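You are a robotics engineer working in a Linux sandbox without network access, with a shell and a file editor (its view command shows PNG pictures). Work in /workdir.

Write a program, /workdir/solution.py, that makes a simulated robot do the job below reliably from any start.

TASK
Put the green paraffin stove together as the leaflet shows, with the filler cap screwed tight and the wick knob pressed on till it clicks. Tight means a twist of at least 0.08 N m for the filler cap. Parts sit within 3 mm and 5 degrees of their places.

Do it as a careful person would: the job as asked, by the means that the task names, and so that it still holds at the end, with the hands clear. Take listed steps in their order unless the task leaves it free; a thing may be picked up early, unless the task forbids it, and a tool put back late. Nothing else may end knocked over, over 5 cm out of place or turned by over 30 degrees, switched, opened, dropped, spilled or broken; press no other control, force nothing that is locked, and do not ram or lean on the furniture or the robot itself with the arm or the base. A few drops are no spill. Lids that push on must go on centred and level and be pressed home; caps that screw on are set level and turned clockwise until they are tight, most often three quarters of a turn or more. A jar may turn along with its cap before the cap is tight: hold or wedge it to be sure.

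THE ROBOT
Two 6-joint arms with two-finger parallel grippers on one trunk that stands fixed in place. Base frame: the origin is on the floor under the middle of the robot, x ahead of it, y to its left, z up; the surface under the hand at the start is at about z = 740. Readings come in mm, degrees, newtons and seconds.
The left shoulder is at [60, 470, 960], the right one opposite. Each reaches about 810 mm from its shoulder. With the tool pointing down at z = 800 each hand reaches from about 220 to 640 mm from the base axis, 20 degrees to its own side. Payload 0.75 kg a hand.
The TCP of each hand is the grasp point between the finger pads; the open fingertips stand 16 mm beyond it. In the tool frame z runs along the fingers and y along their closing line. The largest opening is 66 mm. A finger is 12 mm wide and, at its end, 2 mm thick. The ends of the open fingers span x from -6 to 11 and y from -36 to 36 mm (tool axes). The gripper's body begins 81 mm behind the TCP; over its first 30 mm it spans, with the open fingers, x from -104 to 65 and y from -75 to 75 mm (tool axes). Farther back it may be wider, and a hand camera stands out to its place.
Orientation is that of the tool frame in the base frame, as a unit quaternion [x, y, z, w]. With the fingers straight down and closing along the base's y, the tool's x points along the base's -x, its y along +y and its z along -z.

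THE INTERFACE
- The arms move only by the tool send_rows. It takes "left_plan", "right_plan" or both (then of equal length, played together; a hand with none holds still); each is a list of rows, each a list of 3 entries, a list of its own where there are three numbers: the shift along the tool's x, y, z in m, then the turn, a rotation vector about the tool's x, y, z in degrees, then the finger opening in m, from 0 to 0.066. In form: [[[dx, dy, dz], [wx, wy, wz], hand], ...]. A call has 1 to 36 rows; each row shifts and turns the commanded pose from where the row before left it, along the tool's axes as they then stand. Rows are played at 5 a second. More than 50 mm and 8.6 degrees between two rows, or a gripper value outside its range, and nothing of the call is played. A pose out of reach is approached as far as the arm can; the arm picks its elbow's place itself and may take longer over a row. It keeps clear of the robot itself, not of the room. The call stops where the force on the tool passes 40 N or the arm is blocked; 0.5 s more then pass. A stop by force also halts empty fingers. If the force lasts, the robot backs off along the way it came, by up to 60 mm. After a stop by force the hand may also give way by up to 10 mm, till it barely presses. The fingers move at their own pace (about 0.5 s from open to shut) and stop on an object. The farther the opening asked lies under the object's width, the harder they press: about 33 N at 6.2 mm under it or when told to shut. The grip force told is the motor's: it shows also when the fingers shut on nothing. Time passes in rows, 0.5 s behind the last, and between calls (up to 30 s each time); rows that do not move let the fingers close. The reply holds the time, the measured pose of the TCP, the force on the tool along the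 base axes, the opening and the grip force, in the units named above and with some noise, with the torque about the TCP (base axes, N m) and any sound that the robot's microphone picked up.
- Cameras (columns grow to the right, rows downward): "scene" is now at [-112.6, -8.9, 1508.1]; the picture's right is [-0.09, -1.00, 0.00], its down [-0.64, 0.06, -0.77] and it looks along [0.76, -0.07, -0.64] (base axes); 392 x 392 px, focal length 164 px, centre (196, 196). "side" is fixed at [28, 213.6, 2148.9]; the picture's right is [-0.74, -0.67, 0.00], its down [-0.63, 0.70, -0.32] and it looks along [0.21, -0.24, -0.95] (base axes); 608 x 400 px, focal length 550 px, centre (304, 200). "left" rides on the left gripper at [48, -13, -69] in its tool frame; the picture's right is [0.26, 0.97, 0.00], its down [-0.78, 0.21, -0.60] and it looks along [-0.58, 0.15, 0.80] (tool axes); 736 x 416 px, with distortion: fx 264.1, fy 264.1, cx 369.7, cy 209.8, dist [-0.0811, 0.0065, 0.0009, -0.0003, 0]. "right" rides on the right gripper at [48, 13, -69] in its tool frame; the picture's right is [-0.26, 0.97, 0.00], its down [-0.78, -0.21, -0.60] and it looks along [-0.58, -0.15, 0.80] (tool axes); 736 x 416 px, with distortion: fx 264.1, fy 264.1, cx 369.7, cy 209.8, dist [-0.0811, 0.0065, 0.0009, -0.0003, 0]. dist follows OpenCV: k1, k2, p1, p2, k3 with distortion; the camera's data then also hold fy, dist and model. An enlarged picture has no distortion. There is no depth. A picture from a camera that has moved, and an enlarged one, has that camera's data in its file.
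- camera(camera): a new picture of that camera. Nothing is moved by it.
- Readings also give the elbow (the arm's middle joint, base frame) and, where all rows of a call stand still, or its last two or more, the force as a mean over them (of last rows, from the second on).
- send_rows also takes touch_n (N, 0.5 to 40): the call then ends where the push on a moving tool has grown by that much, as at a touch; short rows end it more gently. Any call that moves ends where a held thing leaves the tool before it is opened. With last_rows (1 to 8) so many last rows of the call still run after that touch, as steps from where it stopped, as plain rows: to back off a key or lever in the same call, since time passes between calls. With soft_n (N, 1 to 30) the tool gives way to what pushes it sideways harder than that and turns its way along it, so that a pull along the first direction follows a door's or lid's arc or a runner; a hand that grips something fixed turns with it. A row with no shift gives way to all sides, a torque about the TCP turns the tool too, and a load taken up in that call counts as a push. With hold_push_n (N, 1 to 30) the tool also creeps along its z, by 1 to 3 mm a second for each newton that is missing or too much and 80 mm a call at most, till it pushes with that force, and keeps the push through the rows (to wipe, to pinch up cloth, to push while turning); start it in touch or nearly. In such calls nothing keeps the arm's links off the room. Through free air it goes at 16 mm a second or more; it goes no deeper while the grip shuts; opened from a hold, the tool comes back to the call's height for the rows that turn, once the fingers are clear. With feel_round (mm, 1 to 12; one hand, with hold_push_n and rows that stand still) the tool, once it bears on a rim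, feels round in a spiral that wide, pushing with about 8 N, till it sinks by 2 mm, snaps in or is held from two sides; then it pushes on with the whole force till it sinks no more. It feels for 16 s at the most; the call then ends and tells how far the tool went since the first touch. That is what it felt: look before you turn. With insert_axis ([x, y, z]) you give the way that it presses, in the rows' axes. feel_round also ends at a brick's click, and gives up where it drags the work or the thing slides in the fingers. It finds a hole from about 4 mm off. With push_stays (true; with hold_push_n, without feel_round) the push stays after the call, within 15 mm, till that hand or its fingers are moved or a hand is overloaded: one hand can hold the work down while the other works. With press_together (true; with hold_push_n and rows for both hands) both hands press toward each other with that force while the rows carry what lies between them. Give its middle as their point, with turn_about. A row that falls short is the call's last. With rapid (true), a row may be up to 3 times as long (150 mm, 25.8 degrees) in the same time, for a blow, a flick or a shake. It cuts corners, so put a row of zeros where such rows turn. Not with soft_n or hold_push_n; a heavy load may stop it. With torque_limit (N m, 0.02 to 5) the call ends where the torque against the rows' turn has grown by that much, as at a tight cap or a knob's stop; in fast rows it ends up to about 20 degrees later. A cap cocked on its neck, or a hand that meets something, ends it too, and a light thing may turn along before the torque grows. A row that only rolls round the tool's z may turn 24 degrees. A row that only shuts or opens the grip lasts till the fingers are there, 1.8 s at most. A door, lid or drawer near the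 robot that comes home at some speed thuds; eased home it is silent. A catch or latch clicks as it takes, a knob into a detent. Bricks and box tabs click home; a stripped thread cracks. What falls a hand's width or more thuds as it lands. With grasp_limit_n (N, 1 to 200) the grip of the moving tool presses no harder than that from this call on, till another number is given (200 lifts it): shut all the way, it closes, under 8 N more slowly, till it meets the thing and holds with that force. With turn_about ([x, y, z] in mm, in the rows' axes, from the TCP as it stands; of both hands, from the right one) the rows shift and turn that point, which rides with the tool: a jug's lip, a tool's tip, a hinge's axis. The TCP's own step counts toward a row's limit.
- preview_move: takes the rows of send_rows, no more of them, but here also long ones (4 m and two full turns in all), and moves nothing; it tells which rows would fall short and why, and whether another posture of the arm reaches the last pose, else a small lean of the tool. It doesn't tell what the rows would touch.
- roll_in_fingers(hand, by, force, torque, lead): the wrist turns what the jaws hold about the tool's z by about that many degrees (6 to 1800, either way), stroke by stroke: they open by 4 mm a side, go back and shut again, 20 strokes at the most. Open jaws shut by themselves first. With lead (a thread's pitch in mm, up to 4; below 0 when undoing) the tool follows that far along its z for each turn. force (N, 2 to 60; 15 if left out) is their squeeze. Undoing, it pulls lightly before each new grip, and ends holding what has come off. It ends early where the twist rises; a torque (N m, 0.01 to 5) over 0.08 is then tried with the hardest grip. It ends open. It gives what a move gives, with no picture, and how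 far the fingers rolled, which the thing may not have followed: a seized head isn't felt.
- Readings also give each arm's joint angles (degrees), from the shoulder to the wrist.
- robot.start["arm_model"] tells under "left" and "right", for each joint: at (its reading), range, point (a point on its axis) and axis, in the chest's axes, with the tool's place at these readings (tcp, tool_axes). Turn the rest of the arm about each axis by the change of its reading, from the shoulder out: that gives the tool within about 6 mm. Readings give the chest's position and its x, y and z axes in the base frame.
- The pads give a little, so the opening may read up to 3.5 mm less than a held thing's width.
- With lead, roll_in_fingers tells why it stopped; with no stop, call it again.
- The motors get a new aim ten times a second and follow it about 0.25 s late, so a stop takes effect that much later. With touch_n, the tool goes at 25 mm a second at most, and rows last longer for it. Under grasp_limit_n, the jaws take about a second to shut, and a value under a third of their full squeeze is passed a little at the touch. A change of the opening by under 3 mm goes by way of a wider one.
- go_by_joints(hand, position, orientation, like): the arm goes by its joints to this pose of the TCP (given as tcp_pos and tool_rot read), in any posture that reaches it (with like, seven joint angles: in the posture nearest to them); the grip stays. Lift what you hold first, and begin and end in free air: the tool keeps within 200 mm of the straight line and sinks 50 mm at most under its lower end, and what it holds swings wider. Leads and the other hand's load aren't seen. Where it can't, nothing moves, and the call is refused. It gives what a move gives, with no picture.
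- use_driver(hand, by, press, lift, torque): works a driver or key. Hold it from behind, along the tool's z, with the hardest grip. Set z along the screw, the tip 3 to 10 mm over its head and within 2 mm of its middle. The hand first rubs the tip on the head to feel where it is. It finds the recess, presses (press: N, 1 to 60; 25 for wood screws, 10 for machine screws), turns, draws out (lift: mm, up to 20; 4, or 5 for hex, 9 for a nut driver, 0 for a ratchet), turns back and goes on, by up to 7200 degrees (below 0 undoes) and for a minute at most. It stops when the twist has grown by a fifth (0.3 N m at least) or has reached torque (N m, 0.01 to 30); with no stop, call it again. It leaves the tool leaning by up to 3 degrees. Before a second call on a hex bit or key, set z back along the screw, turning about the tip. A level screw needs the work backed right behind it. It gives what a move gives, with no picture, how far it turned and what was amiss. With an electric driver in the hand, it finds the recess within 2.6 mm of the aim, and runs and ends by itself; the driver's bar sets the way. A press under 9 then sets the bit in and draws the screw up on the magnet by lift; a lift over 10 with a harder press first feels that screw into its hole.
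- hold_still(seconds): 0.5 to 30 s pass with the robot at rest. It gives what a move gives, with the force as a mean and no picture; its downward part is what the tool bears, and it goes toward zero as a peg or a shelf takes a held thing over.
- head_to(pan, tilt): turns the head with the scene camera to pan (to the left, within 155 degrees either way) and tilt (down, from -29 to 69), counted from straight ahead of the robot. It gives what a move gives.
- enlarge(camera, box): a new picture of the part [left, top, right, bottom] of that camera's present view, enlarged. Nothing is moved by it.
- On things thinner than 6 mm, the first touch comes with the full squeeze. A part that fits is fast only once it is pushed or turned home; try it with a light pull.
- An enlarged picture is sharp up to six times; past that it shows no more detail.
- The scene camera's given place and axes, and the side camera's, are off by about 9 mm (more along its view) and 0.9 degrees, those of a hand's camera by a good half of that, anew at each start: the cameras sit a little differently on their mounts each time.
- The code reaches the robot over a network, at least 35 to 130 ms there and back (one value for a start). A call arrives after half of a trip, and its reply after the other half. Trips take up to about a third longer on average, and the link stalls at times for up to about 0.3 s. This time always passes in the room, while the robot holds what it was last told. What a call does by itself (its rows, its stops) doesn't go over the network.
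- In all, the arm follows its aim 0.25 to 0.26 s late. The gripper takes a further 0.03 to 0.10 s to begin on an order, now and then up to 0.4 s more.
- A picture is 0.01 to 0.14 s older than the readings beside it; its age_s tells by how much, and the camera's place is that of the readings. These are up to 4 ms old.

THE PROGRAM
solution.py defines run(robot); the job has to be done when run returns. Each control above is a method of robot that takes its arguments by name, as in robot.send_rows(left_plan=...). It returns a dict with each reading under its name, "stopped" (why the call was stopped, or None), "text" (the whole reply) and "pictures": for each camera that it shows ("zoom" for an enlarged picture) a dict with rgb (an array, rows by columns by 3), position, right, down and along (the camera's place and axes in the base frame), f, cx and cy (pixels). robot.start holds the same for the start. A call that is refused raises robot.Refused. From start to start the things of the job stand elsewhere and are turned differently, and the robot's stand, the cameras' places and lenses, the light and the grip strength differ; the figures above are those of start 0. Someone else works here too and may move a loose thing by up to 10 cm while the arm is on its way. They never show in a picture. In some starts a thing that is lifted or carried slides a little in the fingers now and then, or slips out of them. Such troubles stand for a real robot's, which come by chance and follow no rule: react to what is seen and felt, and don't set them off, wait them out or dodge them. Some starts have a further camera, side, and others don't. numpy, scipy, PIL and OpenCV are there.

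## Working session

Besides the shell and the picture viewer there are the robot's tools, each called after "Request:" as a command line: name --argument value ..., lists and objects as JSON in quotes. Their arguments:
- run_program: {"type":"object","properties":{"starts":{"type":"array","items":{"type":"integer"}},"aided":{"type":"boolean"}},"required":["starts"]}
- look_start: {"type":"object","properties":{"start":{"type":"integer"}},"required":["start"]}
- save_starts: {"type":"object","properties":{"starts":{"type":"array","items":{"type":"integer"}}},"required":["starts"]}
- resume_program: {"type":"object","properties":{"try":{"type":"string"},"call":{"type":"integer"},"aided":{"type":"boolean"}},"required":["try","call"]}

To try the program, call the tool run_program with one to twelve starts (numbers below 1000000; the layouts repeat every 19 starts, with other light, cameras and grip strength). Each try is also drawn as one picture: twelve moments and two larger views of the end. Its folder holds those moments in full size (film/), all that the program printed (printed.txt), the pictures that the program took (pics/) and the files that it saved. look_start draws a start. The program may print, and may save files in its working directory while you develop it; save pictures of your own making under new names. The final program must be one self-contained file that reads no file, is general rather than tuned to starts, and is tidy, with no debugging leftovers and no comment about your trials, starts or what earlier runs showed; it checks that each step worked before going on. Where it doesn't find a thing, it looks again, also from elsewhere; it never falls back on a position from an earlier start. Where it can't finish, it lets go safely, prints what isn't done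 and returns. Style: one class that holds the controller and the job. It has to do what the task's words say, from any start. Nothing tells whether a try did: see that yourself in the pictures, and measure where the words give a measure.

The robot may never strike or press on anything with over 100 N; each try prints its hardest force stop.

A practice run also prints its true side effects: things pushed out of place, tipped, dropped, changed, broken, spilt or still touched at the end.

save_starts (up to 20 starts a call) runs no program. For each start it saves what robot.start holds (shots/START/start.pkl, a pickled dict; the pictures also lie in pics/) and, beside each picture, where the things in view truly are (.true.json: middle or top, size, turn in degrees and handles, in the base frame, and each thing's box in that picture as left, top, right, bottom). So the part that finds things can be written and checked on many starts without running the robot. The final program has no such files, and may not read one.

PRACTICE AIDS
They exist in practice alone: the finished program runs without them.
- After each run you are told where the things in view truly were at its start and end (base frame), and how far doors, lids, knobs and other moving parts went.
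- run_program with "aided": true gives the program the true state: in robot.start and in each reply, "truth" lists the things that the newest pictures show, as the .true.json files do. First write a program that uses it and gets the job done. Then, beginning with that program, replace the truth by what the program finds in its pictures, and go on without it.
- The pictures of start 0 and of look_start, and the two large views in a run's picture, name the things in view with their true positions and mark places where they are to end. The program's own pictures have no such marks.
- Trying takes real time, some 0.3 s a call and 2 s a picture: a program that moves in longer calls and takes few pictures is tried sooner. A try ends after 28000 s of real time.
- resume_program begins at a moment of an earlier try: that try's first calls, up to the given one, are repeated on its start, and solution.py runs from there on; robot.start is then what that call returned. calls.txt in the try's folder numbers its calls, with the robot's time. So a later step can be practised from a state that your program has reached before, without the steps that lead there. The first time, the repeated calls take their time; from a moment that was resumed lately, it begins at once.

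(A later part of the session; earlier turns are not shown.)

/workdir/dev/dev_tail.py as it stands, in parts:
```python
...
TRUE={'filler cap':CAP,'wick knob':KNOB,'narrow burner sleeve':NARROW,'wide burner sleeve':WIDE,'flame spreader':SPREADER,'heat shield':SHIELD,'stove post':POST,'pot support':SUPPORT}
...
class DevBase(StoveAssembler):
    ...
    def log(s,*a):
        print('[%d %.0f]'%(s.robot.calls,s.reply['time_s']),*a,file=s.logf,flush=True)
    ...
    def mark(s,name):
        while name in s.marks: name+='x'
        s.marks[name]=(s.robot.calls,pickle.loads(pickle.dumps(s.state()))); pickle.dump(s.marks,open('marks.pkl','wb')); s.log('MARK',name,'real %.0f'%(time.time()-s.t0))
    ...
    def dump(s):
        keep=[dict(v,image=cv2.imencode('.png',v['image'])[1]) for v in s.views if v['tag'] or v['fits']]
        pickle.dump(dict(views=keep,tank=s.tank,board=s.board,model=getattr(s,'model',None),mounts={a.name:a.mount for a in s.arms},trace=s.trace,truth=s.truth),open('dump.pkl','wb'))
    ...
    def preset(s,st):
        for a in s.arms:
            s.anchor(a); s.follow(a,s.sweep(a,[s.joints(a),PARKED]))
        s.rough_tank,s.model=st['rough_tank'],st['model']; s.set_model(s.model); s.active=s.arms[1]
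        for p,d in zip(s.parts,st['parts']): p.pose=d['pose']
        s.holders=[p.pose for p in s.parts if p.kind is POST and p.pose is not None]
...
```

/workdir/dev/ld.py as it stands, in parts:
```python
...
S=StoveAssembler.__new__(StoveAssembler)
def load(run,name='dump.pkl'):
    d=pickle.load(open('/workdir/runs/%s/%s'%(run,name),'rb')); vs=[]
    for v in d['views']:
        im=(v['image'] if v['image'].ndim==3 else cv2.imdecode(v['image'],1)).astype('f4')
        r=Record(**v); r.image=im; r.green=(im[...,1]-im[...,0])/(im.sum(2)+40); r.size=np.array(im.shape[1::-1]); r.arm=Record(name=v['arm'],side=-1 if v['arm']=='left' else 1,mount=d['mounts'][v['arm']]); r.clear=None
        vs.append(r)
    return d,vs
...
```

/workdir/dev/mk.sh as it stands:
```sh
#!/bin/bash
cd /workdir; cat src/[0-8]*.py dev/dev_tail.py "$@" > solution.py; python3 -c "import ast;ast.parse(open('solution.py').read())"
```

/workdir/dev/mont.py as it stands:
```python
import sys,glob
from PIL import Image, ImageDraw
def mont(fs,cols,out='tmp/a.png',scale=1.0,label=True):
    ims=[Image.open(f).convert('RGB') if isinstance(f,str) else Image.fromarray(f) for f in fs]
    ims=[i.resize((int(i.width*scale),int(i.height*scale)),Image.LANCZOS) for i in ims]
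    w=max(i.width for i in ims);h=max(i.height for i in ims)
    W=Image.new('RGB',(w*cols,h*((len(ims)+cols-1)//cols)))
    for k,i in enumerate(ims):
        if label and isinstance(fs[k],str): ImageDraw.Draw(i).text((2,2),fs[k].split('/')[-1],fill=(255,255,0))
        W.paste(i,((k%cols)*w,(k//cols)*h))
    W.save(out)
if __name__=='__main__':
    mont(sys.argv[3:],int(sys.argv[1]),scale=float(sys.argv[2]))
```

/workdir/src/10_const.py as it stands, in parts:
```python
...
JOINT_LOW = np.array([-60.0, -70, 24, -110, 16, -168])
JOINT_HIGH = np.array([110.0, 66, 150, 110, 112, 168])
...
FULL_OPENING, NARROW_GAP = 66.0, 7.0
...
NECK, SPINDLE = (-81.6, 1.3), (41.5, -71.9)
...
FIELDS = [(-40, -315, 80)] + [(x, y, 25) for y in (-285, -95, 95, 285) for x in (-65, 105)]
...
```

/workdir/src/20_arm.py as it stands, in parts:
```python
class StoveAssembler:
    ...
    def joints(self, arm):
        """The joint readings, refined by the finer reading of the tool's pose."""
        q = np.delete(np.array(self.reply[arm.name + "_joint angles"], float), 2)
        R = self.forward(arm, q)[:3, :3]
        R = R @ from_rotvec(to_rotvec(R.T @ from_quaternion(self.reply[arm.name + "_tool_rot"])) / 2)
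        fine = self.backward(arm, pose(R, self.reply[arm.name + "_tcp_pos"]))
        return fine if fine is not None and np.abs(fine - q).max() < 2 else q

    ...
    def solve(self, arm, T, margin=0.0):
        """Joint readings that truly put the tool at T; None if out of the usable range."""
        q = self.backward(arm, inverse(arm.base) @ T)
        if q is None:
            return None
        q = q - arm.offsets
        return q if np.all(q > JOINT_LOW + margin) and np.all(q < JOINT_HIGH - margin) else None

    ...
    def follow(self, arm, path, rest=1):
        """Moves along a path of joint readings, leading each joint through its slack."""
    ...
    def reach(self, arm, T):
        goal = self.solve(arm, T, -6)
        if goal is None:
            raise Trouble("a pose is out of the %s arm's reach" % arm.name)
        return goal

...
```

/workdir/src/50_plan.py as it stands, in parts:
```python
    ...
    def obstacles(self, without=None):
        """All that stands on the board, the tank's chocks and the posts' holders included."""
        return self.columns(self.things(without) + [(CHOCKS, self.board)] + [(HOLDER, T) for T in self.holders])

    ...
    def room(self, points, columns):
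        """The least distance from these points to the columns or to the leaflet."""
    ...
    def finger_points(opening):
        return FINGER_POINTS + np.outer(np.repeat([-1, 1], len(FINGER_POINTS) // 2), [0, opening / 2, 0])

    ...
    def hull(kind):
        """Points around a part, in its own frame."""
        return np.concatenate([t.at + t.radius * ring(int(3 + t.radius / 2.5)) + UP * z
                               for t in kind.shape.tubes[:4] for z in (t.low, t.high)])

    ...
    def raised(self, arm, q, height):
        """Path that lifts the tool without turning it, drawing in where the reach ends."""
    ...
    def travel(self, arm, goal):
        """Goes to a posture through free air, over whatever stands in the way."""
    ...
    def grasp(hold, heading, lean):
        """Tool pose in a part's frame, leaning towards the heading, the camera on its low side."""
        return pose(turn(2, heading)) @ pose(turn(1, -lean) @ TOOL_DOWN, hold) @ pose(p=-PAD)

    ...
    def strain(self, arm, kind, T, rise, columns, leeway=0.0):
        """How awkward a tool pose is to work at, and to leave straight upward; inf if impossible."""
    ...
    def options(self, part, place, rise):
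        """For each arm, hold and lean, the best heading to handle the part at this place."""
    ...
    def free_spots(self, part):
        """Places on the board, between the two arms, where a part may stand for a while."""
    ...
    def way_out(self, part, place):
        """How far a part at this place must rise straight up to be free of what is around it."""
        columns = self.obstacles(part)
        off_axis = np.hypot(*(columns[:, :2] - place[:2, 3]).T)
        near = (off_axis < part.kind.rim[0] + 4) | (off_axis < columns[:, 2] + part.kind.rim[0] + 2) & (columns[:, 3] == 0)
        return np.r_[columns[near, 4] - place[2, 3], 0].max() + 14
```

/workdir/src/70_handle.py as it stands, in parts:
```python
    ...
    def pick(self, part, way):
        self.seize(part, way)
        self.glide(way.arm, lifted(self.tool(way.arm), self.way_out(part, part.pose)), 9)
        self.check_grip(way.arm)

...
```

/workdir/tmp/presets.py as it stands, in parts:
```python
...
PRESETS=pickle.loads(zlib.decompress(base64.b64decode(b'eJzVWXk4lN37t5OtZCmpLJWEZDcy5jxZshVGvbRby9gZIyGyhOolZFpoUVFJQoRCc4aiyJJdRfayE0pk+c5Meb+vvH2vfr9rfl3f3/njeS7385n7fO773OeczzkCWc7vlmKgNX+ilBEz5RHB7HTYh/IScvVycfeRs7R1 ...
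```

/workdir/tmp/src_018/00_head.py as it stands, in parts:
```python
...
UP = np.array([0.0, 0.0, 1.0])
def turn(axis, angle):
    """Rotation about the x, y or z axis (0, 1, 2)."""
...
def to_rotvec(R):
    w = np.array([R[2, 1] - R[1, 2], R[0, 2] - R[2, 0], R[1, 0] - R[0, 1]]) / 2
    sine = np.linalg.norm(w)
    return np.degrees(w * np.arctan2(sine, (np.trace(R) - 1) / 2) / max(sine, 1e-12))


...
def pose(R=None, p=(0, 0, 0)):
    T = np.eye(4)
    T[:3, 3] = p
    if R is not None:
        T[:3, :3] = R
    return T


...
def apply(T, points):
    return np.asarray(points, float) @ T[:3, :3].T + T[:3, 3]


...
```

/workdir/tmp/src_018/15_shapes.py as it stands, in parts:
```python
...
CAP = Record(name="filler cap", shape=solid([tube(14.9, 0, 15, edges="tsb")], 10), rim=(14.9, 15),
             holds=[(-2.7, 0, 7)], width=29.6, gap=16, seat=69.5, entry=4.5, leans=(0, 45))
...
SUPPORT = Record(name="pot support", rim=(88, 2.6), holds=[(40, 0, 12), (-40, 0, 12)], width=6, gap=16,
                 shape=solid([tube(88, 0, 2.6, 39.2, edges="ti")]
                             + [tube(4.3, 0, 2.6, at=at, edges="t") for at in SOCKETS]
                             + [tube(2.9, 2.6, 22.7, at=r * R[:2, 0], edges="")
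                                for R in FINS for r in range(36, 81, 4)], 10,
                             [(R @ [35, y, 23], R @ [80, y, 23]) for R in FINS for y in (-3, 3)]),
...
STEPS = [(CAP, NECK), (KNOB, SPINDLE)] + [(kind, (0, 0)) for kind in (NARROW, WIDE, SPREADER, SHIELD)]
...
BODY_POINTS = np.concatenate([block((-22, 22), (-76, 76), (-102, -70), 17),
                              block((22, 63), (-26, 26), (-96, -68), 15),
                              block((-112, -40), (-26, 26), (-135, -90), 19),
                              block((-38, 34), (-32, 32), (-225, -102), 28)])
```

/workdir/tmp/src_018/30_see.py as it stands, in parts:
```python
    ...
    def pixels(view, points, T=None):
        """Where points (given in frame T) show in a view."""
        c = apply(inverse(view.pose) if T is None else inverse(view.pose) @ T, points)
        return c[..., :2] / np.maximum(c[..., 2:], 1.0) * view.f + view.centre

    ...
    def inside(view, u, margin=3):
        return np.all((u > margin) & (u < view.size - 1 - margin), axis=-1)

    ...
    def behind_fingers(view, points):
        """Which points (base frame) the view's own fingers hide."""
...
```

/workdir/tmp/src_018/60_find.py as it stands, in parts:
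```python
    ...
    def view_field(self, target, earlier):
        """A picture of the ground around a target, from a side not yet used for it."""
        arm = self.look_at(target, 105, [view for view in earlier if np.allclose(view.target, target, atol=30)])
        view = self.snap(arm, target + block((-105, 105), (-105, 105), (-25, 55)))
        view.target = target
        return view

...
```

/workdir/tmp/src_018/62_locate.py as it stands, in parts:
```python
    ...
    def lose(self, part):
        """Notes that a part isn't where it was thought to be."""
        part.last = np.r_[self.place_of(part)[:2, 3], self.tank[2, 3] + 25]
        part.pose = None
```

```bash
cd /workdir; grep LOCATE runs/019_start24/log.txt | head -12; cat > dev/st.py <<'EOF'
# loads a marked state into a robot-less assembler
exec(open('/workdir/dev/ld.py').read())
def at_mark(run,mark):
    n,st=pickle.load(open('/workdir/runs/%s/marks.pkl'%run,'rb'))[mark]
    s=StoveAssembler.__new__(StoveAssembler)
    for k in('tank','board','model','holders'): setattr(s,k,st[k])
    s.parts=[Record(kind=k,**d) for (k,_),d in zip(STEPS,st['parts'])]
    s.arms=[Record(held=None if h is None else s.parts[h],**d) for d,h in zip(st['arms'],st['held'])]
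    s.joints=lambda arm: arm.command; s.active=s.arms[st['active']]
    return s
EOF
cat > tmp/t.py <<'EOF'
exec(open('/workdir/dev/st.py').read())
s=at_mark('019_start24','survey'); cap=s.parts[0]; print(cap.pose[:3,3],s.tank[:3,3],s.way_out(cap,cap.pose))
o=s.options(cap,cap.pose,s.way_out(cap,cap.pose)); print({k:(round(v.cost,1),v.heading) for k,v in o.items()})
seat=s.tank@pose(p=(*NECK,CAP.seat)); o=s.options(cap,seat,s.way_out(cap,seat)); print({k:(round(v.cost,1),v.heading) for k,v in o.items()})
for p in s.free_spots(cap): print(p[:3,3], list(s.options(cap,p,25)))
EOF
python3 tmp/t.py
```

```text
[76 168] LOCATE pot support [442.58 442.92 751.81]
[76 168] LOCATE heat shield [ 565.71 -143.07  752.13]
[76 168] LOCATE wide sleeve [287.65 420.58 751.62]
[76 168] LOCATE flame spreader [ 296.36 -123.91  751.7 ]
[76 168] LOCATE narrow sleeve [352.35 277.81 751.41]
[76 168] LOCATE filler cap [571.23  76.82 751.68]
[76 168] LOCATE wick knob [280.23 131.42 751.72]
[76 168] LOCATE post [ 435.95 -191.71  751.71]
[76 168] LOCATE post [ 325.74 -192.67  751.69]
[76 168] LOCATE post [ 380.71 -192.33  751.7 ]
[571.23  76.82 751.68] [419.18 123.34 751.71] 14.0
{}
{('left', (-2.7, 0, 7), 0): (np.float64(8.8), np.int64(312)), ('left', (-2.7, 0, 7), 5): (np.float64(9.3), np.int64(300)), ('left', (-2.7, 0, 7), 10): (np.float64(9.8), np.int64(312)), ('left', (-2.7, 0, 7), 15): (np.float64(10.5), np.int64(312)), ('left', (-2.7, 0, 7), 20): (np.float64(11.3), np.int64(312)), ('left', (-2.7, 0, 7), 25): (np.float64(14.6), np.int64(288)), ('left', (-2.7, 0, 7), 30): (np.float64(16.2), np.int64(156)), ('left', (-2.7, 0, 7), 35): (np.float64(17.9), np.int64(96)), ('left', (-2.7, 0, 7), 40): (np.float64(20.2), np.int64(84)), ('left', (-2.7, 0, 7), 45): (np.float64(22.9), np.int64(180)), ('right',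 (-2.7, 0, 7), 20): (np.float64(17.6), np.int64(60)), ('right', (-2.7, 0, 7), 25): (np.float64(12.0), np.int64(72)), ('right', (-2.7, 0, 7), 30): (np.float64(13.3), np.int64(72)), ('right', (-2.7, 0, 7), 35): (np.float64(14.9), np.int64(60)), ('right', (-2.7, 0, 7), 40): (np.float64(18.2), np.int64(72)), ('right', (-2.7, 0, 7), 45): (np.float64(22.8), np.int64(84))}
[292.78   1.51 751.71] [('left', (-2.7, 0, 7), 0), ('left', (-2.7, 0, 7), 5), ('left', (-2.7, 0, 7), 10), ('left', (-2.7, 0, 7), 15), ('left', (-2.7, 0, 7), 20), ('left', (-2.7, 0, 7), 25), ('left', (-2.7, 0, 7), 30), ('left', (-2.7, 0, 7), 35), ('left', (-2.7, 0, 7), 40), ('left', (-2.7, 0, 7), 45), ('right', (-2.7, 0, 7), 0), ('right', (-2.7, 0, 7), 5), ('right', (-2.7, 0, 7), 10), ('right', (-2.7, 0, 7), 15), ('right', (-2.7, 0, 7), 20), ('right', (-2.7, 0, 7), 25), ('right', (-2.7, 0, 7), 30), ('right', (-2.7, 0, 7), 35), ('right', (-2.7, 0, 7), 40), ('right', (-2.7, 0, 7), 45)]
[293.06 -46.49 751.71] [('left', (-2.7, 0, 7), 0), ('left', (-2.7, 0, 7), 5), ('left', (-2.7, 0, 7), 10), ('left', (-2.7, 0, 7), 15), ('left', (-2.7, 0, 7), 20), ('left', (-2.7, 0, 7), 25), ('left', (-2.7, 0, 7), 30), ('left', (-2.7, 0, 7), 35), ('left', (-2.7, 0, 7), 40), ('left', (-2.7, 0, 7), 45), ('right', (-2.7, 0, 7), 0), ('right', (-2.7, 0, 7), 5), ('right', (-2.7, 0, 7), 10), ('right', (-2.7, 0, 7), 15), ('right', (-2.7, 0, 7), 20), ('right', (-2.7, 0, 7), 25), ('right', (-2.7, 0, 7), 30), ('right', (-2.7, 0, 7), 35), ('right', (-2.7, 0, 7), 40), ('right', (-2.7, 0, 7), 45)]
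[340.99 -34.21 751.71] [('left', (-2.7, 0, 7), 0), ('left', (-2.7, 0, 7), 5), ('left', (-2.7, 0, 7), 10), ('left', (-2.7, 0, 7), 15), ('left', (-2.7, 0, 7), 20), ('left', (-2.7, 0, 7), 25), ('left', (-2.7, 0, 7), 30), ('left', (-2.7, 0, 7), 35), ('left', (-2.7, 0, 7), 40), ('left', (-2.7, 0, 7), 45), ('right', (-2.7, 0, 7), 0), ('right', (-2.7, 0, 7), 5), ('right', (-2.7, 0, 7), 10), ('right', (-2.7, 0, 7), 15), ('right', (-2.7, 0, 7), 20), ('right', (-2.7, 0, 7), 25), ('right', (-2.7, 0, 7), 30), ('right', (-2.7, 0, 7), 35), ('right', (-2.7, 0, 7), 40), ('right', (-2.7, 0, 7), 45)]
[389.06 -45.94 751.71] [('left', (-2.7, 0, 7), 10), ('left', (-2.7, 0, 7), 15), ('left', (-2.7, 0, 7), 20), ('left', (-2.7, 0, 7), 25), ('left', (-2.7, 0, 7), 30), ('left', (-2.7, 0, 7), 35), ('left', (-2.7, 0, 7), 40), ('left', (-2.7, 0, 7), 45), ('right', (-2.7, 0, 7), 0), ('right', (-2.7, 0, 7), 5), ('right', (-2.7, 0, 7), 10), ('right', (-2.7, 0, 7), 15), ('right', (-2.7, 0, 7), 20), ('right', (-2.7, 0, 7), 25), ('right', (-2.7, 0, 7), 30), ('right', (-2.7, 0, 7), 35), ('right', (-2.7, 0, 7), 40), ('right', (-2.7, 0, 7), 45)]
[292.51  49.51 751.71] [('left', (-2.7, 0, 7), 0), ('left', (-2.7, 0, 7), 5), ('left', (-2.7, 0, 7), 10), ('left', (-2.7, 0, 7), 15), ('left', (-2.7, 0, 7), 20), ('left', (-2.7, 0, 7), 25), ('left', (-2.7, 0, 7), 30), ('left', (-2.7, 0, 7), 35), ('left', (-2.7, 0, 7), 40), ('left', (-2.7, 0, 7), 45), ('right', (-2.7, 0, 7), 0), ('right', (-2.7, 0, 7), 5), ('right', (-2.7, 0, 7), 10), ('right', (-2.7, 0, 7), 15), ('right', (-2.7, 0, 7), 20), ('right', (-2.7, 0, 7), 25), ('right', (-2.7, 0, 7), 30), ('right', (-2.7, 0, 7), 35), ('right', (-2.7, 0, 7), 40), ('right', (-2.7, 0, 7), 45)]
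```

```bash
cd /workdir; cat > tmp/t.py <<'EOF'
exec(open('/workdir/dev/st.py').read())
s=at_mark('019_start24','survey'); cap=s.parts[0]; col=s.obstacles(cap)
yaw0=to_rotvec(cap.pose[:3,:3])[2]; print('yaw',yaw0)
for arm in s.arms:
  for lean in list(range(-45,0,5))+list(range(5,56,5)):
    row=[]
    for h in range(0,360,5):
        T=cap.pose@s.grasp(CAP.holds[0],h,lean); q=s.solve(arm,T,0)
        if q is None: continue
        b=apply(T,BODY_POINTS); f=apply(T,s.finger_points(37))
        row.append((min(s.room(f,col),s.room(b,col),b[:,2].min()-752),h,s.room(f,col),s.room(b,col),b[:,2].min()-752,q))
    if row: r=max(row,key=lambda r:r[0]); print(arm.name,lean,len(row),'h',r[1],'fing %.0f body %.0f floor %.0f'%r[2:5],r[5].round())
EOF
python3 tmp/t.py
```

```text
yaw 0.0006568485836301592
left -45 15 h 105 fing -11 body -11 floor -1 [28. 57. 67. 57. 36. 90.]
left -40 16 h 90 fing -0 body -4 floor 13 [27. 64. 49. 43. 54. 94.]
left -35 20 h 95 fing 1 body -1 floor 26 [ 29.  62.  51.  36.  51. 104.]
left -30 18 h 95 fing 1 body -0 floor 40 [ 30.  64.  46.  29.  55. 111.]
left -25 17 h 95 fing 2 body -1 floor 53 [ 32.  66.  39.  22.  60. 117.]
left -20 12 h 130 fing -0 body 1 floor 66 [ 37.  61.  48.   5.  50. 163.]
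left -15 2 h 130 fing 4 body 4 floor 78 [ 37.  66.  36.   3.  61. 165.]
left 15 5 h 330 fing 17 body 0 floor 71 [39. 66. 37. -3. 61.  9.]
left 20 16 h 0 fing 9 body 4 floor 64 [ 42.  66.  38. -16.  60.  47.]
left 25 20 h 275 fing 2 body 1 floor 56 [ 32.  66.  39.  22.  60. -63.]
left 30 21 h 270 fing 4 body 1 floor 48 [ 30.  66.  40.  29.  60. -73.]
left 35 22 h 275 fing 1 body -0 floor 40 [ 29.  62.  51.  36.  51. -76.]
left 40 17 h 270 fing 2 body -1 floor 31 [ 27.  64.  49.  43.  54. -86.]
left 45 15 h 275 fing -1 body -7 floor 23 [ 26.  61.  58.  53.  47. -92.]
left 50 15 h 270 fing -1 body -13 floor 14 [ 25.  64.  54.  58.  53. -99.]
left 55 14 h 270 fing -2 body -14 floor 5 [  24.   65.   56.   65.   54. -106.]
```

```bash
cd /workdir; cat > tmp/t.py <<'EOF'
exec(open('/workdir/dev/st.py').read())
st=pickle.load(open('shots/0/start.pkl','rb')); m=st['arm_model']['left']
print({k:(v if k!='joints' else [(j['range']) for j in v]) for k,v in m.items() if k not in('tcp','tool_axes')})
s=at_mark('019_start24','survey'); cap=s.parts[0]; col=s.obstacles(cap); arm=s.arms[0]; print(arm.offsets)
JOINT_HIGH[1]=80; JOINT_LOW[2]=20
for lean in range(10,46,5):
    row=[]
    for h in range(0,360,4):
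        T=cap.pose@s.grasp(CAP.holds[0],h,lean); q=s.solve(arm,T,0)
        if q is None: continue
        b=apply(T,BODY_POINTS); f=apply(T,s.finger_points(37))
        row.append((min(s.room(f,col),s.room(b,col),b[:,2].min()-752),h,s.room(f,col),s.room(b,col),b[:,2].min()-752,q,T))
    r=max(row,key=lambda r:r[0]); b=apply(r[6],BODY_POINTS); k=np.argmin([s.room(x[None],col) for x in b]); c=np.argmin([s.room(b[k][None],x[None]) for x in col])
    print(arm.name,lean,len(row),'h',r[1],'fing %.0f body %.0f floor %.0f'%r[2:5],r[5].round(),BODY_POINTS[k],col[c]-[419,123,0,0,752])
EOF
python3 tmp/t.py
```

```text
{'at': [55.91, 37.05, 0.0, 44.23, 0.15, 99.61, 55.79], 'range': [[-175.0, 175.0], [-104.0, 70.0], [0.0, 0.0], [2.0, 178.0], [-175.0, 175.0], [-105.0, 126.0], [-175.0, 175.0]], 'point': [[60.0, 470.0, -48.1], [60.0, 470.0, 0.0], [60.0, 470.0, 0.0], [188.0, 281.0, 203.6], [298.8, 117.3, 233.9], [354.2, 35.4, 249.1], [353.0, 36.6, 144.3]], 'axis': [[0.0, 0.0, -1.0], [0.8281, 0.5605, 0.0], [0.0, 0.0, 0.0], [0.8281, 0.5605, 0.0], [-0.5541, 0.8186, -0.1516], [0.8283, 0.5602, -0.0025], [0.0108, -0.0114, 0.9999]], 'slides': [False, False, False, False, False, False, False]}
[-0.5  -0.45  0.21  0.41  1.83  0.53]Traceback (most recent call last):
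  File "/workdir/tmp/t.py", line 13, in <module>
    r=max(row,key=lambda r:r[0]); b=apply(r[6],BODY_POINTS); k=np.argmin([s.room(x[None],col) for x in b]); c=np.argmin([s.room(b[k][None],x[None]) for x in col])
ValueError: max() iterable argument is empty
```

```bash
cd /workdir; sed -i 's/^    r=max(row/    if not row: continue\n    r=max(row/' tmp/t.py; python3 tmp/t.py | tail -8; python3 dev/mont.py 2 0.9 $(ls runs/019_start24/pics/*zoom*.png runs/019_start24/pics/*zoom*.jpg 2>/dev/null | tail -9 | sed -n '1,9p' | head -0) 2>/dev/null; ls runs/019_start24/pics | tail -20
```

```text
[-0.5  -0.45  0.21  0.41  1.83  0.53]
left 15 20 h 0 fing 14 body 11 floor 71 [ 41.  73.  23. -11.  72.  42.] [ 63.  26. -68.] [72.18  0.75 10.5   7.3  87.71]
left 20 26 h 8 fing 4 body 4 floor 64 [ 43.  69.  31. -17.  66.  55.] [ 63.  26. -68.] [ 0.18  0.34 96.    0.   59.71]
left 25 30 h 276 fing 1 body 2 floor 56 [ 32.  65.  40.  22.  59. -62.] [ 22. -76. -86.] [72.18  0.75 10.5   7.3  87.71]
left 30 32 h 272 fing 4 body 1 floor 48 [ 30.  65.  43.  29.  58. -71.] [ 22. -76. -70.] [72.18  0.75 10.5   7.3  87.71]
left 35 32 h 268 fing 4 body 1 floor 40 [ 28.  66.  43.  36.  59. -80.] [ -7.33 -76.   -70.  ] [72.18  0.75 10.5   7.3  87.71]
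left 40 27 h 276 fing -0 body -1 floor 31 [ 28.  60.  56.  45.  47. -83.] [ 22.   -59.11 -70.  ] [ 0.18  0.34 96.    0.   59.71]
left 45 26 h 264 fing 2 body -4 floor 23 [ 25.  68.  43.  48.  60. -93.] [ 22. -76. -70.] [ 0.18  0.34 96.    0.   59.71]
075_zoom.json
075_zoom.png
077_zoom.json
077_zoom.png
080_zoom.json
080_zoom.png
082_zoom.json
082_zoom.png
084_zoom.json
084_zoom.png
086_zoom.json
086_zoom.png
090_zoom.json
090_zoom.png
092_zoom.json
092_zoom.png
095_zoom.json
095_zoom.png
097_zoom.json
097_zoom.png
```

View /workdir/runs/019_start24/film.png

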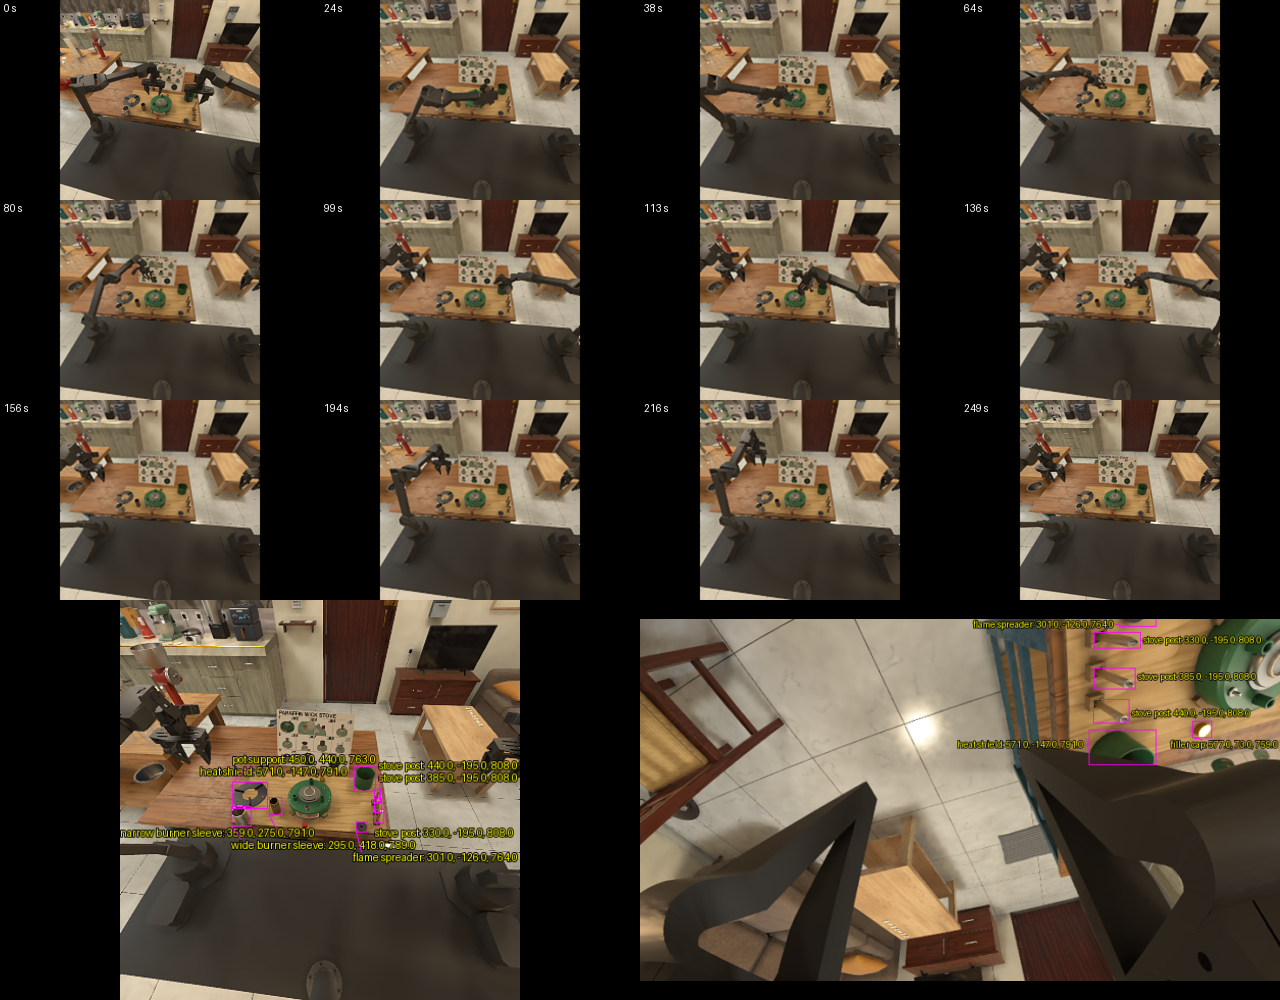

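```bash
cd /workdir; cat > dev/e8.py <<'EOF'
def run(robot):
    key=np.array([v for a in('left','right') for v in robot.start['pictures'][a]['position']])
    n=next((n for n,p in PRESETS.items() if np.abs(key-p['key']).max()<0.5),None)
    s=DevBase(robot); s.log('preset',n)
    jobs={0:[(6,3,80),(2,4,90),(1,8,80),(0,8,80),(4,8,80),(3,4,90)],
          3:[(6,20,20),(2,35,25),(1,45,30),(0,50,30),(4,50,30),(7,5,40)],
          9:[(0,85,15),(1,85,12),(4,80,15),(2,85,6),(6,60,6),(3,80,6)],
          12:[(0,130,20),(1,130,20),(4,130,20),(6,2,100),(5,10,80),(9,15,60)]}[n]
    try:
        s.preset(PRESETS[n]); s.mark('survey')
        for i,tilt,h in jobs:
            part=s.parts[i]; kind=part.kind; s.step=i
            try:
                picks=s.options(part,part.pose,s.way_out(part,part.pose)); col=s.obstacles(part); best=None
                spots=[]
                for x in range(-90,131,20):
                    for y in range(-290,291,20):
                        p=apply(s.board,[x,y,0]); r=s.room(p[None],col*[1,1,1,0,1]); spots.append((-min(r,90)+abs(y)/10,p))
                spots=[p for _,p in sorted(spots,key=lambda t:t[0])[:12:2]]
                for p in spots:
                  for way in picks.values():
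                    if way.lean%15: continue
                    G=s.grasp(way.hold,0 if kind is not SUPPORT else way.heading,way.lean)
                    for a in range(0,360,20):
                      for sign in (1,-1):
                        P=pose(turn(2,a)@turn(1,sign*tilt)); P[:3,3]=p-P[:3,:3]@(UP*kind.rim[1]/2); P[2,3]+=p[2]+h-apply(P,s.hull(kind))[:,2].min()
                        c=s.strain(way.arm,kind,P@G,10,col)+way.cost
                        if c<np.inf and (best is None or c<best[0]): best=(c,way,P@G,P,p)
                  if best: break
                if best is None: s.log('no way',kind.name); continue
                _,way,T,P,p=best; arm=way.arm; s.pick(part,way); s.travel(arm,s.reach(arm,T))
                arm.opening=FULL_OPENING; s.follow(arm,s.raised(arm,s.joints(arm),40),rest=8); arm.held=None; part.pose=pose(p=p)
                s.follow(arm,s.raised(arm,s.joints(arm),60))
                s.log('DROPPED',kind.name,tilt,h,'over',p)
            except Trouble as t: s.log('TROUBLE',t); s.active.held=None
        s.mark('dropped'); truth={}
        class Spy:
            def __init__(x,r): x.r=r
            def __getattr__(x,k): return getattr(x.r,k)
            def enlarge(x,**a):
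                r=x.r.enlarge(**a)
                for t in r.get('truth',[]):
                    if t['name'] in TRUE: truth[t['name'],tuple(np.round(np.array(t['centre'])/8))]=t
                return r
        s.robot=Spy(s.robot)
        for i,_,_ in jobs: s.lose(s.parts[i])
        views=[]
        for k in range(2):
            fields=[apply(s.board,f) for f in FIELDS]
            for t in (fields[::-1] if s.active is s.arms[0] else fields): views.append(s.view_field(t,views))
        for t in truth.values(): s.log('TRUE',{k:v for k,v in t.items() if k!='box'})
        s.truth=dict(start=s.truth,end=list(truth.values()))
    except Exception: print(traceback.format_exc()[-700:]); s.log(traceback.format_exc())
    s.dump()
EOF
dev/mk.sh tmp/presets.py dev/e8.py
```

```text
(no output)
```

Request:
run_program --starts '[0,3,9,12]' --aided true

```text
start 0: the program ran to its end; ended at 240 s after 159 calls; force stops 0; side effects: none; picture: runs/020_start0/film.png
truly, at the start (base frame, mm): narrow burner sleeve middle [353.0, 226.0, 791.0], turned -135.0 degrees; wide burner sleeve middle [344.0, 310.0, 789.0], turned -172.0 degrees; flame spreader middle [573.0, -147.0, 764.0], turned -104.0 degrees; heat shield middle [557.0, -292.0, 791.0], turned 112.0 degrees; stove post middle [330.0, -345.0, 808.0], turned -90.0 degrees; stove post middle [385.0, -345.0, 808.0], turned -90.0 degrees; stove post middle [440.0, -345.0, 808.0], turned -90.0 degrees; pot support middle [527.0, 206.0, 763.0], turned 7.0 degrees; filler cap middle [282.0, -330.0, 759.0], turned -73.0 degrees; wick knob middle [392.0, -376.0, 761.0], turned 85.0 degrees; stove tank middle [425.0, -30.0, 796.0], turned -90.0 degrees; stove work board middle [445.0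, -30.0, 756.0], turned -90.0 degrees
truly, at the end (base frame, mm): narrow burner sleeve middle [297.0, 210.0, 773.0], turned -137.0 degrees; wide burner sleeve middle [304.0, 309.0, 782.0], turned -133.0 degrees; flame spreader middle [558.0, -154.0, 764.0], turned -99.0 degrees; heat shield middle [557.0, -292.0, 791.0], turned 112.0 degrees; stove post middle [330.0, -345.0, 808.0], turned -90.0 degrees; stove post middle [385.0, -345.0, 808.0], turned -90.0 degrees; stove post middle [337.0, -220.0, 808.0], turned -75.0 degrees; pot support middle [527.0, 206.0, 763.0], turned 7.0 degrees; filler cap middle [494.0, -201.0, 759.0], turned 39.0 degrees; wick knob middle [433.0, -242.0, 761.0], turned 18.0 degrees; stove tank middle [425.0, -30.0, 796.0], turned -90.0 degrees; stove work board middle [445.0, -30.0, 756.0], turned -90.0 degrees

start 3: the program ran to its end; ended at 205 s after 131 calls; force stops 0; side effects: none; picture: runs/020_start3/film.png
truly, at the start (base frame, mm): narrow burner sleeve middle [570.0, 147.0, 791.0], turned 177.0 degrees; wide burner sleeve middle [307.0, 249.0, 789.0], turned 1.0 degrees; flame spreader middle [429.0, -161.0, 764.0], turned 108.0 degrees; heat shield middle [567.0, -140.0, 791.0], turned 171.0 degrees; stove post middle [330.0, -245.0, 808.0], turned -90.0 degrees; stove post middle [385.0, -245.0, 808.0], turned -90.0 degrees; stove post middle [440.0, -245.0, 808.0], turned -90.0 degrees; pot support middle [509.0, 374.0, 763.0], turned -56.0 degrees; filler cap middle [360.0, -129.0, 759.0], turned 96.0 degrees; wick knob middle [521.0, -236.0, 761.0], turned 94.0 degrees; stove tank middle [425.0, 70.0, 796.0], turned -90.0 degrees; stove work board middle [445.0, 70.0, 756.0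], turned -90.0 degrees
truly, at the end (base frame, mm): narrow burner sleeve middle [563.0, 250.0, 773.0], turned -9.0 degrees; wide burner sleeve middle [307.0, 249.0, 789.0], turned 1.0 degrees; flame spreader middle [451.0, -145.0, 764.0], turned -139.0 degrees; heat shield middle [567.0, -140.0, 791.0], turned 171.0 degrees; stove post middle [519.0, -68.0, 758.0], turned -49.0 degrees; stove post middle [385.0, -245.0, 808.0], turned -90.0 degrees; stove post middle [440.0, -245.0, 808.0], turned -90.0 degrees; pot support middle [509.0, 374.0, 763.0], turned -56.0 degrees; filler cap middle [341.0, -131.0, 759.0], turned 168.0 degrees; wick knob middle [521.0, -236.0, 761.0], turned 94.0 degrees

start 9: the program ran to its end; ended at 263 s after 157 calls; force stops 0; side effects: none; picture: runs/020_start9/film.png
truly, at the start (base frame, mm): narrow burner sleeve middle [624.0, 293.0, 791.0], turned -159.0 degrees; wide burner sleeve middle [380.0, 487.0, 789.0], turned 125.0 degrees; flame spreader middle [329.0, -66.0, 764.0], turned -84.0 degrees; heat shield middle [594.0, 40.0, 791.0], turned 178.0 degrees; stove post middle [380.0, -45.0, 808.0], turned -90.0 degrees; stove post middle [435.0, -45.0, 808.0], turned -90.0 degrees; stove post middle [490.0, -45.0, 808.0], turned -90.0 degrees; pot support middle [562.0, 568.0, 763.0], turned 26.0 degrees; filler cap middle [624.0, 219.0, 759.0], turned 110.0 degrees; wick knob middle [330.0, 105.0, 761.0], turned 39.0 degrees; stove tank middle [475.0, 270.0, 796.0], turned -90.0 degrees; stove work board middle [495.0, 270.0, 756.0], turned -90.0 degrees
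truly, at the end (base frame, mm): narrow burner sleeve middle [461.0, 53.0, 773.0], turned 90.0 degrees; wide burner sleeve middle [393.0, 459.0, 782.0], turned -71.0 degrees; flame spreader middle [620.0, 409.0, 764.0], turned 115.0 degrees; heat shield middle [594.0, 40.0, 791.0], turned 178.0 degrees; stove post middle [588.0, 140.0, 758.0], turned 89.0 degrees; stove post middle [435.0, -45.0, 808.0], turned -90.0 degrees; stove post middle [490.0, -45.0, 808.0], turned -90.0 degrees; pot support middle [562.0, 568.0, 763.0], turned 26.0 degrees; filler cap middle [624.0, 219.0, 759.0], turned 110.0 degrees; wick knob middle [380.0, 79.0, 764.0], turned 115.0 degrees; stove tank middle [475.0, 270.0, 796.0], turned -90.0 degrees

start 12: the program ran to its end; ended at 172 s after 106 calls; force stops 0; side effects: none; picture: runs/020_start12/film.png
truly, at the start (base frame, mm): narrow burner sleeve middle [380.0, 190.0, 791.0], turned 83.0 degrees; wide burner sleeve middle [517.0, 179.0, 789.0], turned -97.0 degrees; flame spreader middle [326.0, 55.0, 764.0], turned 91.0 degrees; heat shield middle [547.0, -159.0, 791.0], turned -172.0 degrees; stove post middle [380.0, -295.0, 808.0], turned -90.0 degrees; stove post middle [435.0, -295.0, 808.0], turned -90.0 degrees; stove post middle [490.0, -295.0, 808.0], turned -90.0 degrees; pot support middle [589.0, 328.0, 763.0], turned 91.0 degrees; filler cap middle [448.0, -154.0, 759.0], turned 106.0 degrees; wick knob middle [435.0, -258.0, 761.0], turned -79.0 degrees; stove tank middle [475.0, 20.0, 796.0], turned -90.0 degrees; stove work board middle [495.0, 20.0, 756.0], turned -90.0 degrees
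truly, at the end (base frame, mm): narrow burner sleeve middle [380.0, 190.0, 791.0], turned 83.0 degrees; wide burner sleeve middle [517.0, 179.0, 789.0], turned -97.0 degrees; flame spreader middle [326.0, 55.0, 764.0], turned 91.0 degrees; heat shield middle [575.0, -160.0, 791.0], turned 168.0 degrees; stove post middle [548.0, -297.0, 758.0], turned -66.0 degrees; stove post middle [435.0, -295.0, 808.0], turned -90.0 degrees; stove post middle [490.0, -295.0, 808.0], turned -90.0 degrees; pot support middle [439.0, 291.0, 763.0], turned -171.0 degrees; filler cap middle [448.0, -154.0, 759.0], turned 106.0 degrees; wick knob middle [435.0, -258.0, 761.0], turned -79.0 degrees; stove tank middle [475.0, 20.0, 796.0], turned -90.0 degrees
```

```bash
cd /workdir; for r in 0 3 9 12; do echo "== $r"; grep -E "TROUBLE|DROPPED|no way|SAID|Trace" runs/020_start$r/log.txt | cut -c1-130; done; grep TRUE runs/020_start9/log.txt | cut -c1-260 | head -12; cat > tmp/t.py <<'EOF'
exec(open('/workdir/dev/ld.py').read())
ims=[]
for run in ('020_start0','020_start3','020_start9','020_start12'):
    d,vs=load(run); sv=[v for v in vs if v.tag]; off=d['tank'][:3,3]-[*next(t for t in d['truth']['start'] if t['name']=='stove tank')['centre'][:2],752]
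    for t in d['truth']['end']:
        if t['centre'][2] in (758,773,782) or abs(t['centre'][2]-758)<0.6 or abs(t['centre'][2]-773)<1 or abs(t['centre'][2]-782)<1 or (t['name']=='wick knob' and t['centre'][2]>763):
            c=np.array(t['centre'])+off
            best=sorted(sv,key=lambda v:np.abs((S.pixels(v,c[None])[0]-v.size/2)/v.size).max())[:2]
            for v in best:
                u=S.pixels(v,c[None])[0]; h=75*v.f/np.linalg.norm(c-v.pose[:3,3]); M=np.array([[h/120,0,u[0]-h],[0,h/120,u[1]-h]])
                ims.append(cv2.warpAffine(v.image,M,(240,240),flags=cv2.WARP_INVERSE_MAP|cv2.INTER_CUBIC).clip(0,255).astype('u1'))
print(len(ims)); ims+=[ims[0]*0]*(-len(ims)%6)
cv2.imwrite('tmp/a.png',np.vstack([np.hstack(ims[i:i+6]) for i in range(0,len(ims),6)])[...,::-1])
EOF
python3 tmp/t.py
```

```text
== 0
[26 36] DROPPED post 3 80 over [ 329.49 -218.83  751.7 ]
[46 62] DROPPED narrow sleeve 4 90 over [330.92 161.17 751.7 ]
[65 95] DROPPED wick knob 8 80 over [ 429.41 -239.2   751.7 ]
[84 127] DROPPED filler cap 8 80 over [ 489.56 -199.43  751.7 ]
[103 149] DROPPED flame spreader 8 80 over [ 549.71 -159.65  751.7 ]
[121 174] DROPPED wide sleeve 4 90 over [351.29 261.09 751.7 ]
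== 3
[27 39] DROPPED post 20 20 over [559.98 -44.46 751.5 ]
[52 78] DROPPED narrow sleeve 35 25 over [561.1  215.53 751.5 ]
[52 78] no way wick knob
[70 108] DROPPED filler cap 50 30 over [ 339.63 -123.51  751.5 ]
[93 142] DROPPED flame spreader 50 30 over [ 439.55 -143.95  751.5 ]
[93 142] no way post
== 9
[4 7] no way filler cap
[30 48] DROPPED wick knob 85 12 over [389.64  86.39 751.06]
[57 91] DROPPED flame spreader 80 15 over [606.53 428.38 751.06]
[77 127] DROPPED narrow sleeve 85 6 over [469.82  67.12 751.06]
[101 167] DROPPED post 60 6 over [609.08 148.39 751.06]
[120 205] DROPPED wide sleeve 80 6 over [386.18 466.38 751.06]
== 12
[4 7] no way filler cap
[4 7] no way wick knob
[4 7] no way flame spreader
[25] SAID send_rows ['heard: thud']
[26 40] DROPPED post 2 100 over [ 607.09 -265.2   751.91]
[49 69] DROPPED heat shield 10 80 over [ 566.25 -165.54  751.91]
[68 105] DROPPED pot support 15 60 over [442.37 293.43 751.91]
[157 262] TRUE {'name': 'narrow burner sleeve', 'centre': [461.0, 53.0, 773.0], 'size': [42.0, 42.0, 78.0], 'yaw': 90.0, 'tilt': 90, 'foot_top_z': [752.0, 794.0]}
[157 262] TRUE {'name': 'wide burner sleeve', 'centre': [393.0, 459.0, 782.0], 'size': [60.0, 60.0, 74.0], 'yaw': -71.0, 'tilt': 90, 'foot_top_z': [746.0, 817.0]}
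[157 262] TRUE {'name': 'flame spreader', 'centre': [620.0, 409.0, 764.0], 'size': [49.0, 49.0, 25.0], 'yaw': 115.0, 'tilt': 0, 'foot_top_z': [752.0, 777.0]}
[157 262] TRUE {'name': 'heat shield', 'centre': [594.0, 40.0, 791.0], 'size': [97.0, 97.0, 78.0], 'yaw': 178.0, 'tilt': 0, 'foot_top_z': [752.0, 830.0]}
[157 262] TRUE {'name': 'stove post', 'centre': [588.0, 140.0, 758.0], 'size': [12.0, 12.0, 113.0], 'yaw': 89.0, 'tilt': 90, 'foot_top_z': [750.0, 766.0]}
[157 262] TRUE {'name': 'stove post', 'centre': [435.0, -45.0, 808.0], 'size': [12.0, 12.0, 113.0], 'yaw': -90.0, 'tilt': 0, 'foot_top_z': [752.0, 865.0]}
[157 262] TRUE {'name': 'stove post', 'centre': [490.0, -45.0, 808.0], 'size': [12.0, 12.0, 113.0], 'yaw': -90.0, 'tilt': 0, 'foot_top_z': [752.0, 865.0]}
[157 262] TRUE {'name': 'pot support', 'centre': [562.0, 568.0, 763.0], 'size': [176.0, 173.0, 23.0], 'yaw': 26.0, 'tilt': 0, 'foot_top_z': [752.0, 775.0]}
[157 262] TRUE {'name': 'filler cap', 'centre': [624.0, 219.0, 759.0], 'size': [30.0, 30.0, 15.0], 'yaw': 110.0, 'tilt': 0, 'foot_top_z': [752.0, 767.0]}
[157 262] TRUE {'name': 'wick knob', 'centre': [380.0, 79.0, 764.0], 'size': [24.0, 24.0, 19.0], 'yaw': 115.0, 'tilt': 88, 'foot_top_z': [748.0, 779.0]}
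18
```

View /workdir/tmp/a.png

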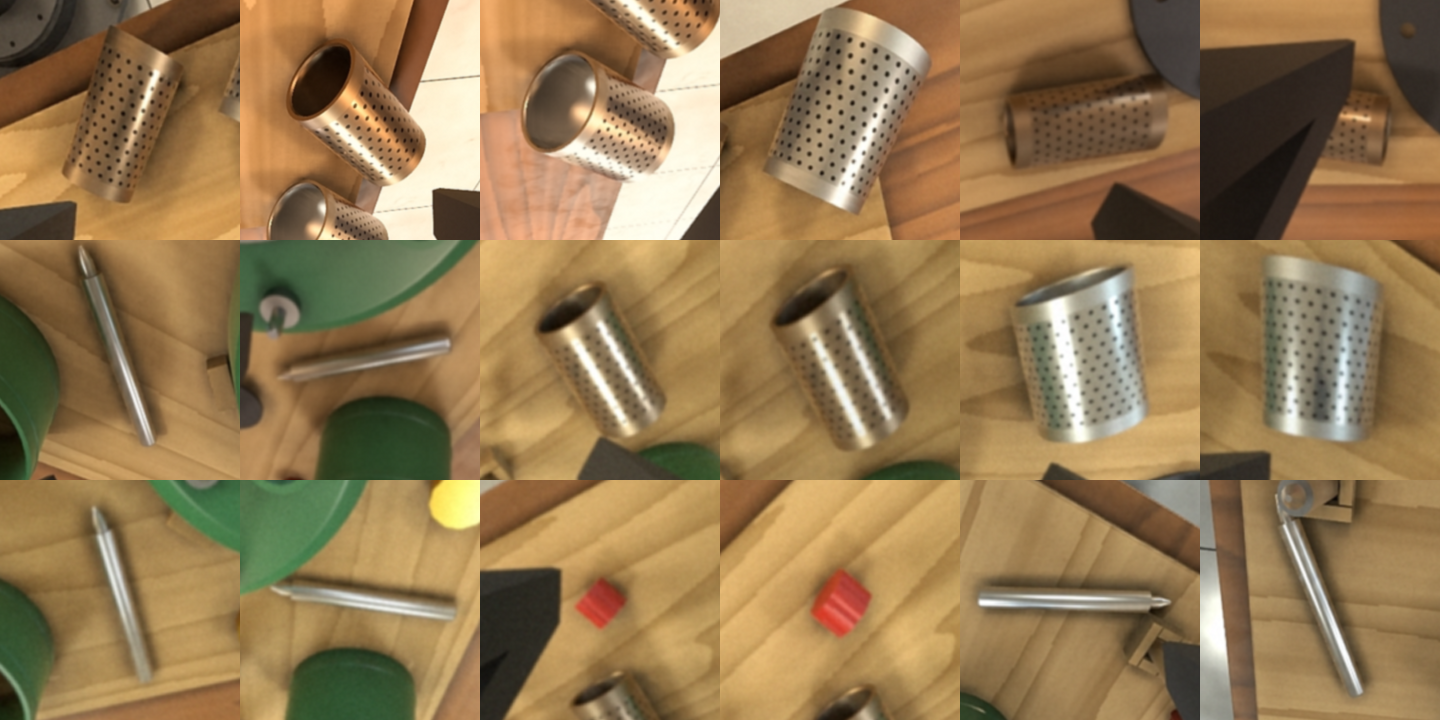

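```bash
cd /workdir; cat > tmp/t.py <<'EOF'
exec(open('/workdir/dev/ld.py').read())
ims=[]
d,vs=load('019_start37'); sv=[v for v in vs if v.tag][:27]; off=d['tank'][:3,3]-[*next(t for t in d['truth'] if t['name']=='stove tank')['centre'][:2],752]
t=next(t for t in d['truth'] if t['name']=='filler cap'); print(t,off); c=np.array(t['centre'])+off
for i,v in enumerate(sv):
    u=S.pixels(v,c[None])[0]
    if not S.inside(v,u,10) or S.behind_fingers(v,c[None])[0]: continue
    h=35*v.f/np.linalg.norm(c-v.pose[:3,3]); M=np.array([[h/100,0,u[0]-h],[0,h/100,u[1]-h]]); print(i,round(h))
    ims.append(cv2.warpAffine(v.image,M,(200,200),flags=cv2.WARP_INVERSE_MAP|cv2.INTER_CUBIC).clip(0,255).astype('u1'))
ims=ims[:12]; ims+=[ims[0]*0]*(-len(ims)%6)
cv2.imwrite('tmp/a.png',np.vstack([np.hstack(ims[i:i+6]) for i in range(0,len(ims),6)])[...,::-1])
EOF
python3 tmp/t.py | tr '\n' ';'
```

```text
{'name': 'filler cap', 'centre': [314.0, -83.0, 754.0], 'size': [30.0, 30.0, 15.0], 'yaw': 152.0, 'tilt': 32, 'foot_top_z': [737.0, 771.0]} [ 3.5  -0.55  1.1 ];0 30;1 34;3 39;12 32;14 49;16 28;17 25;21 36;23 52;
```

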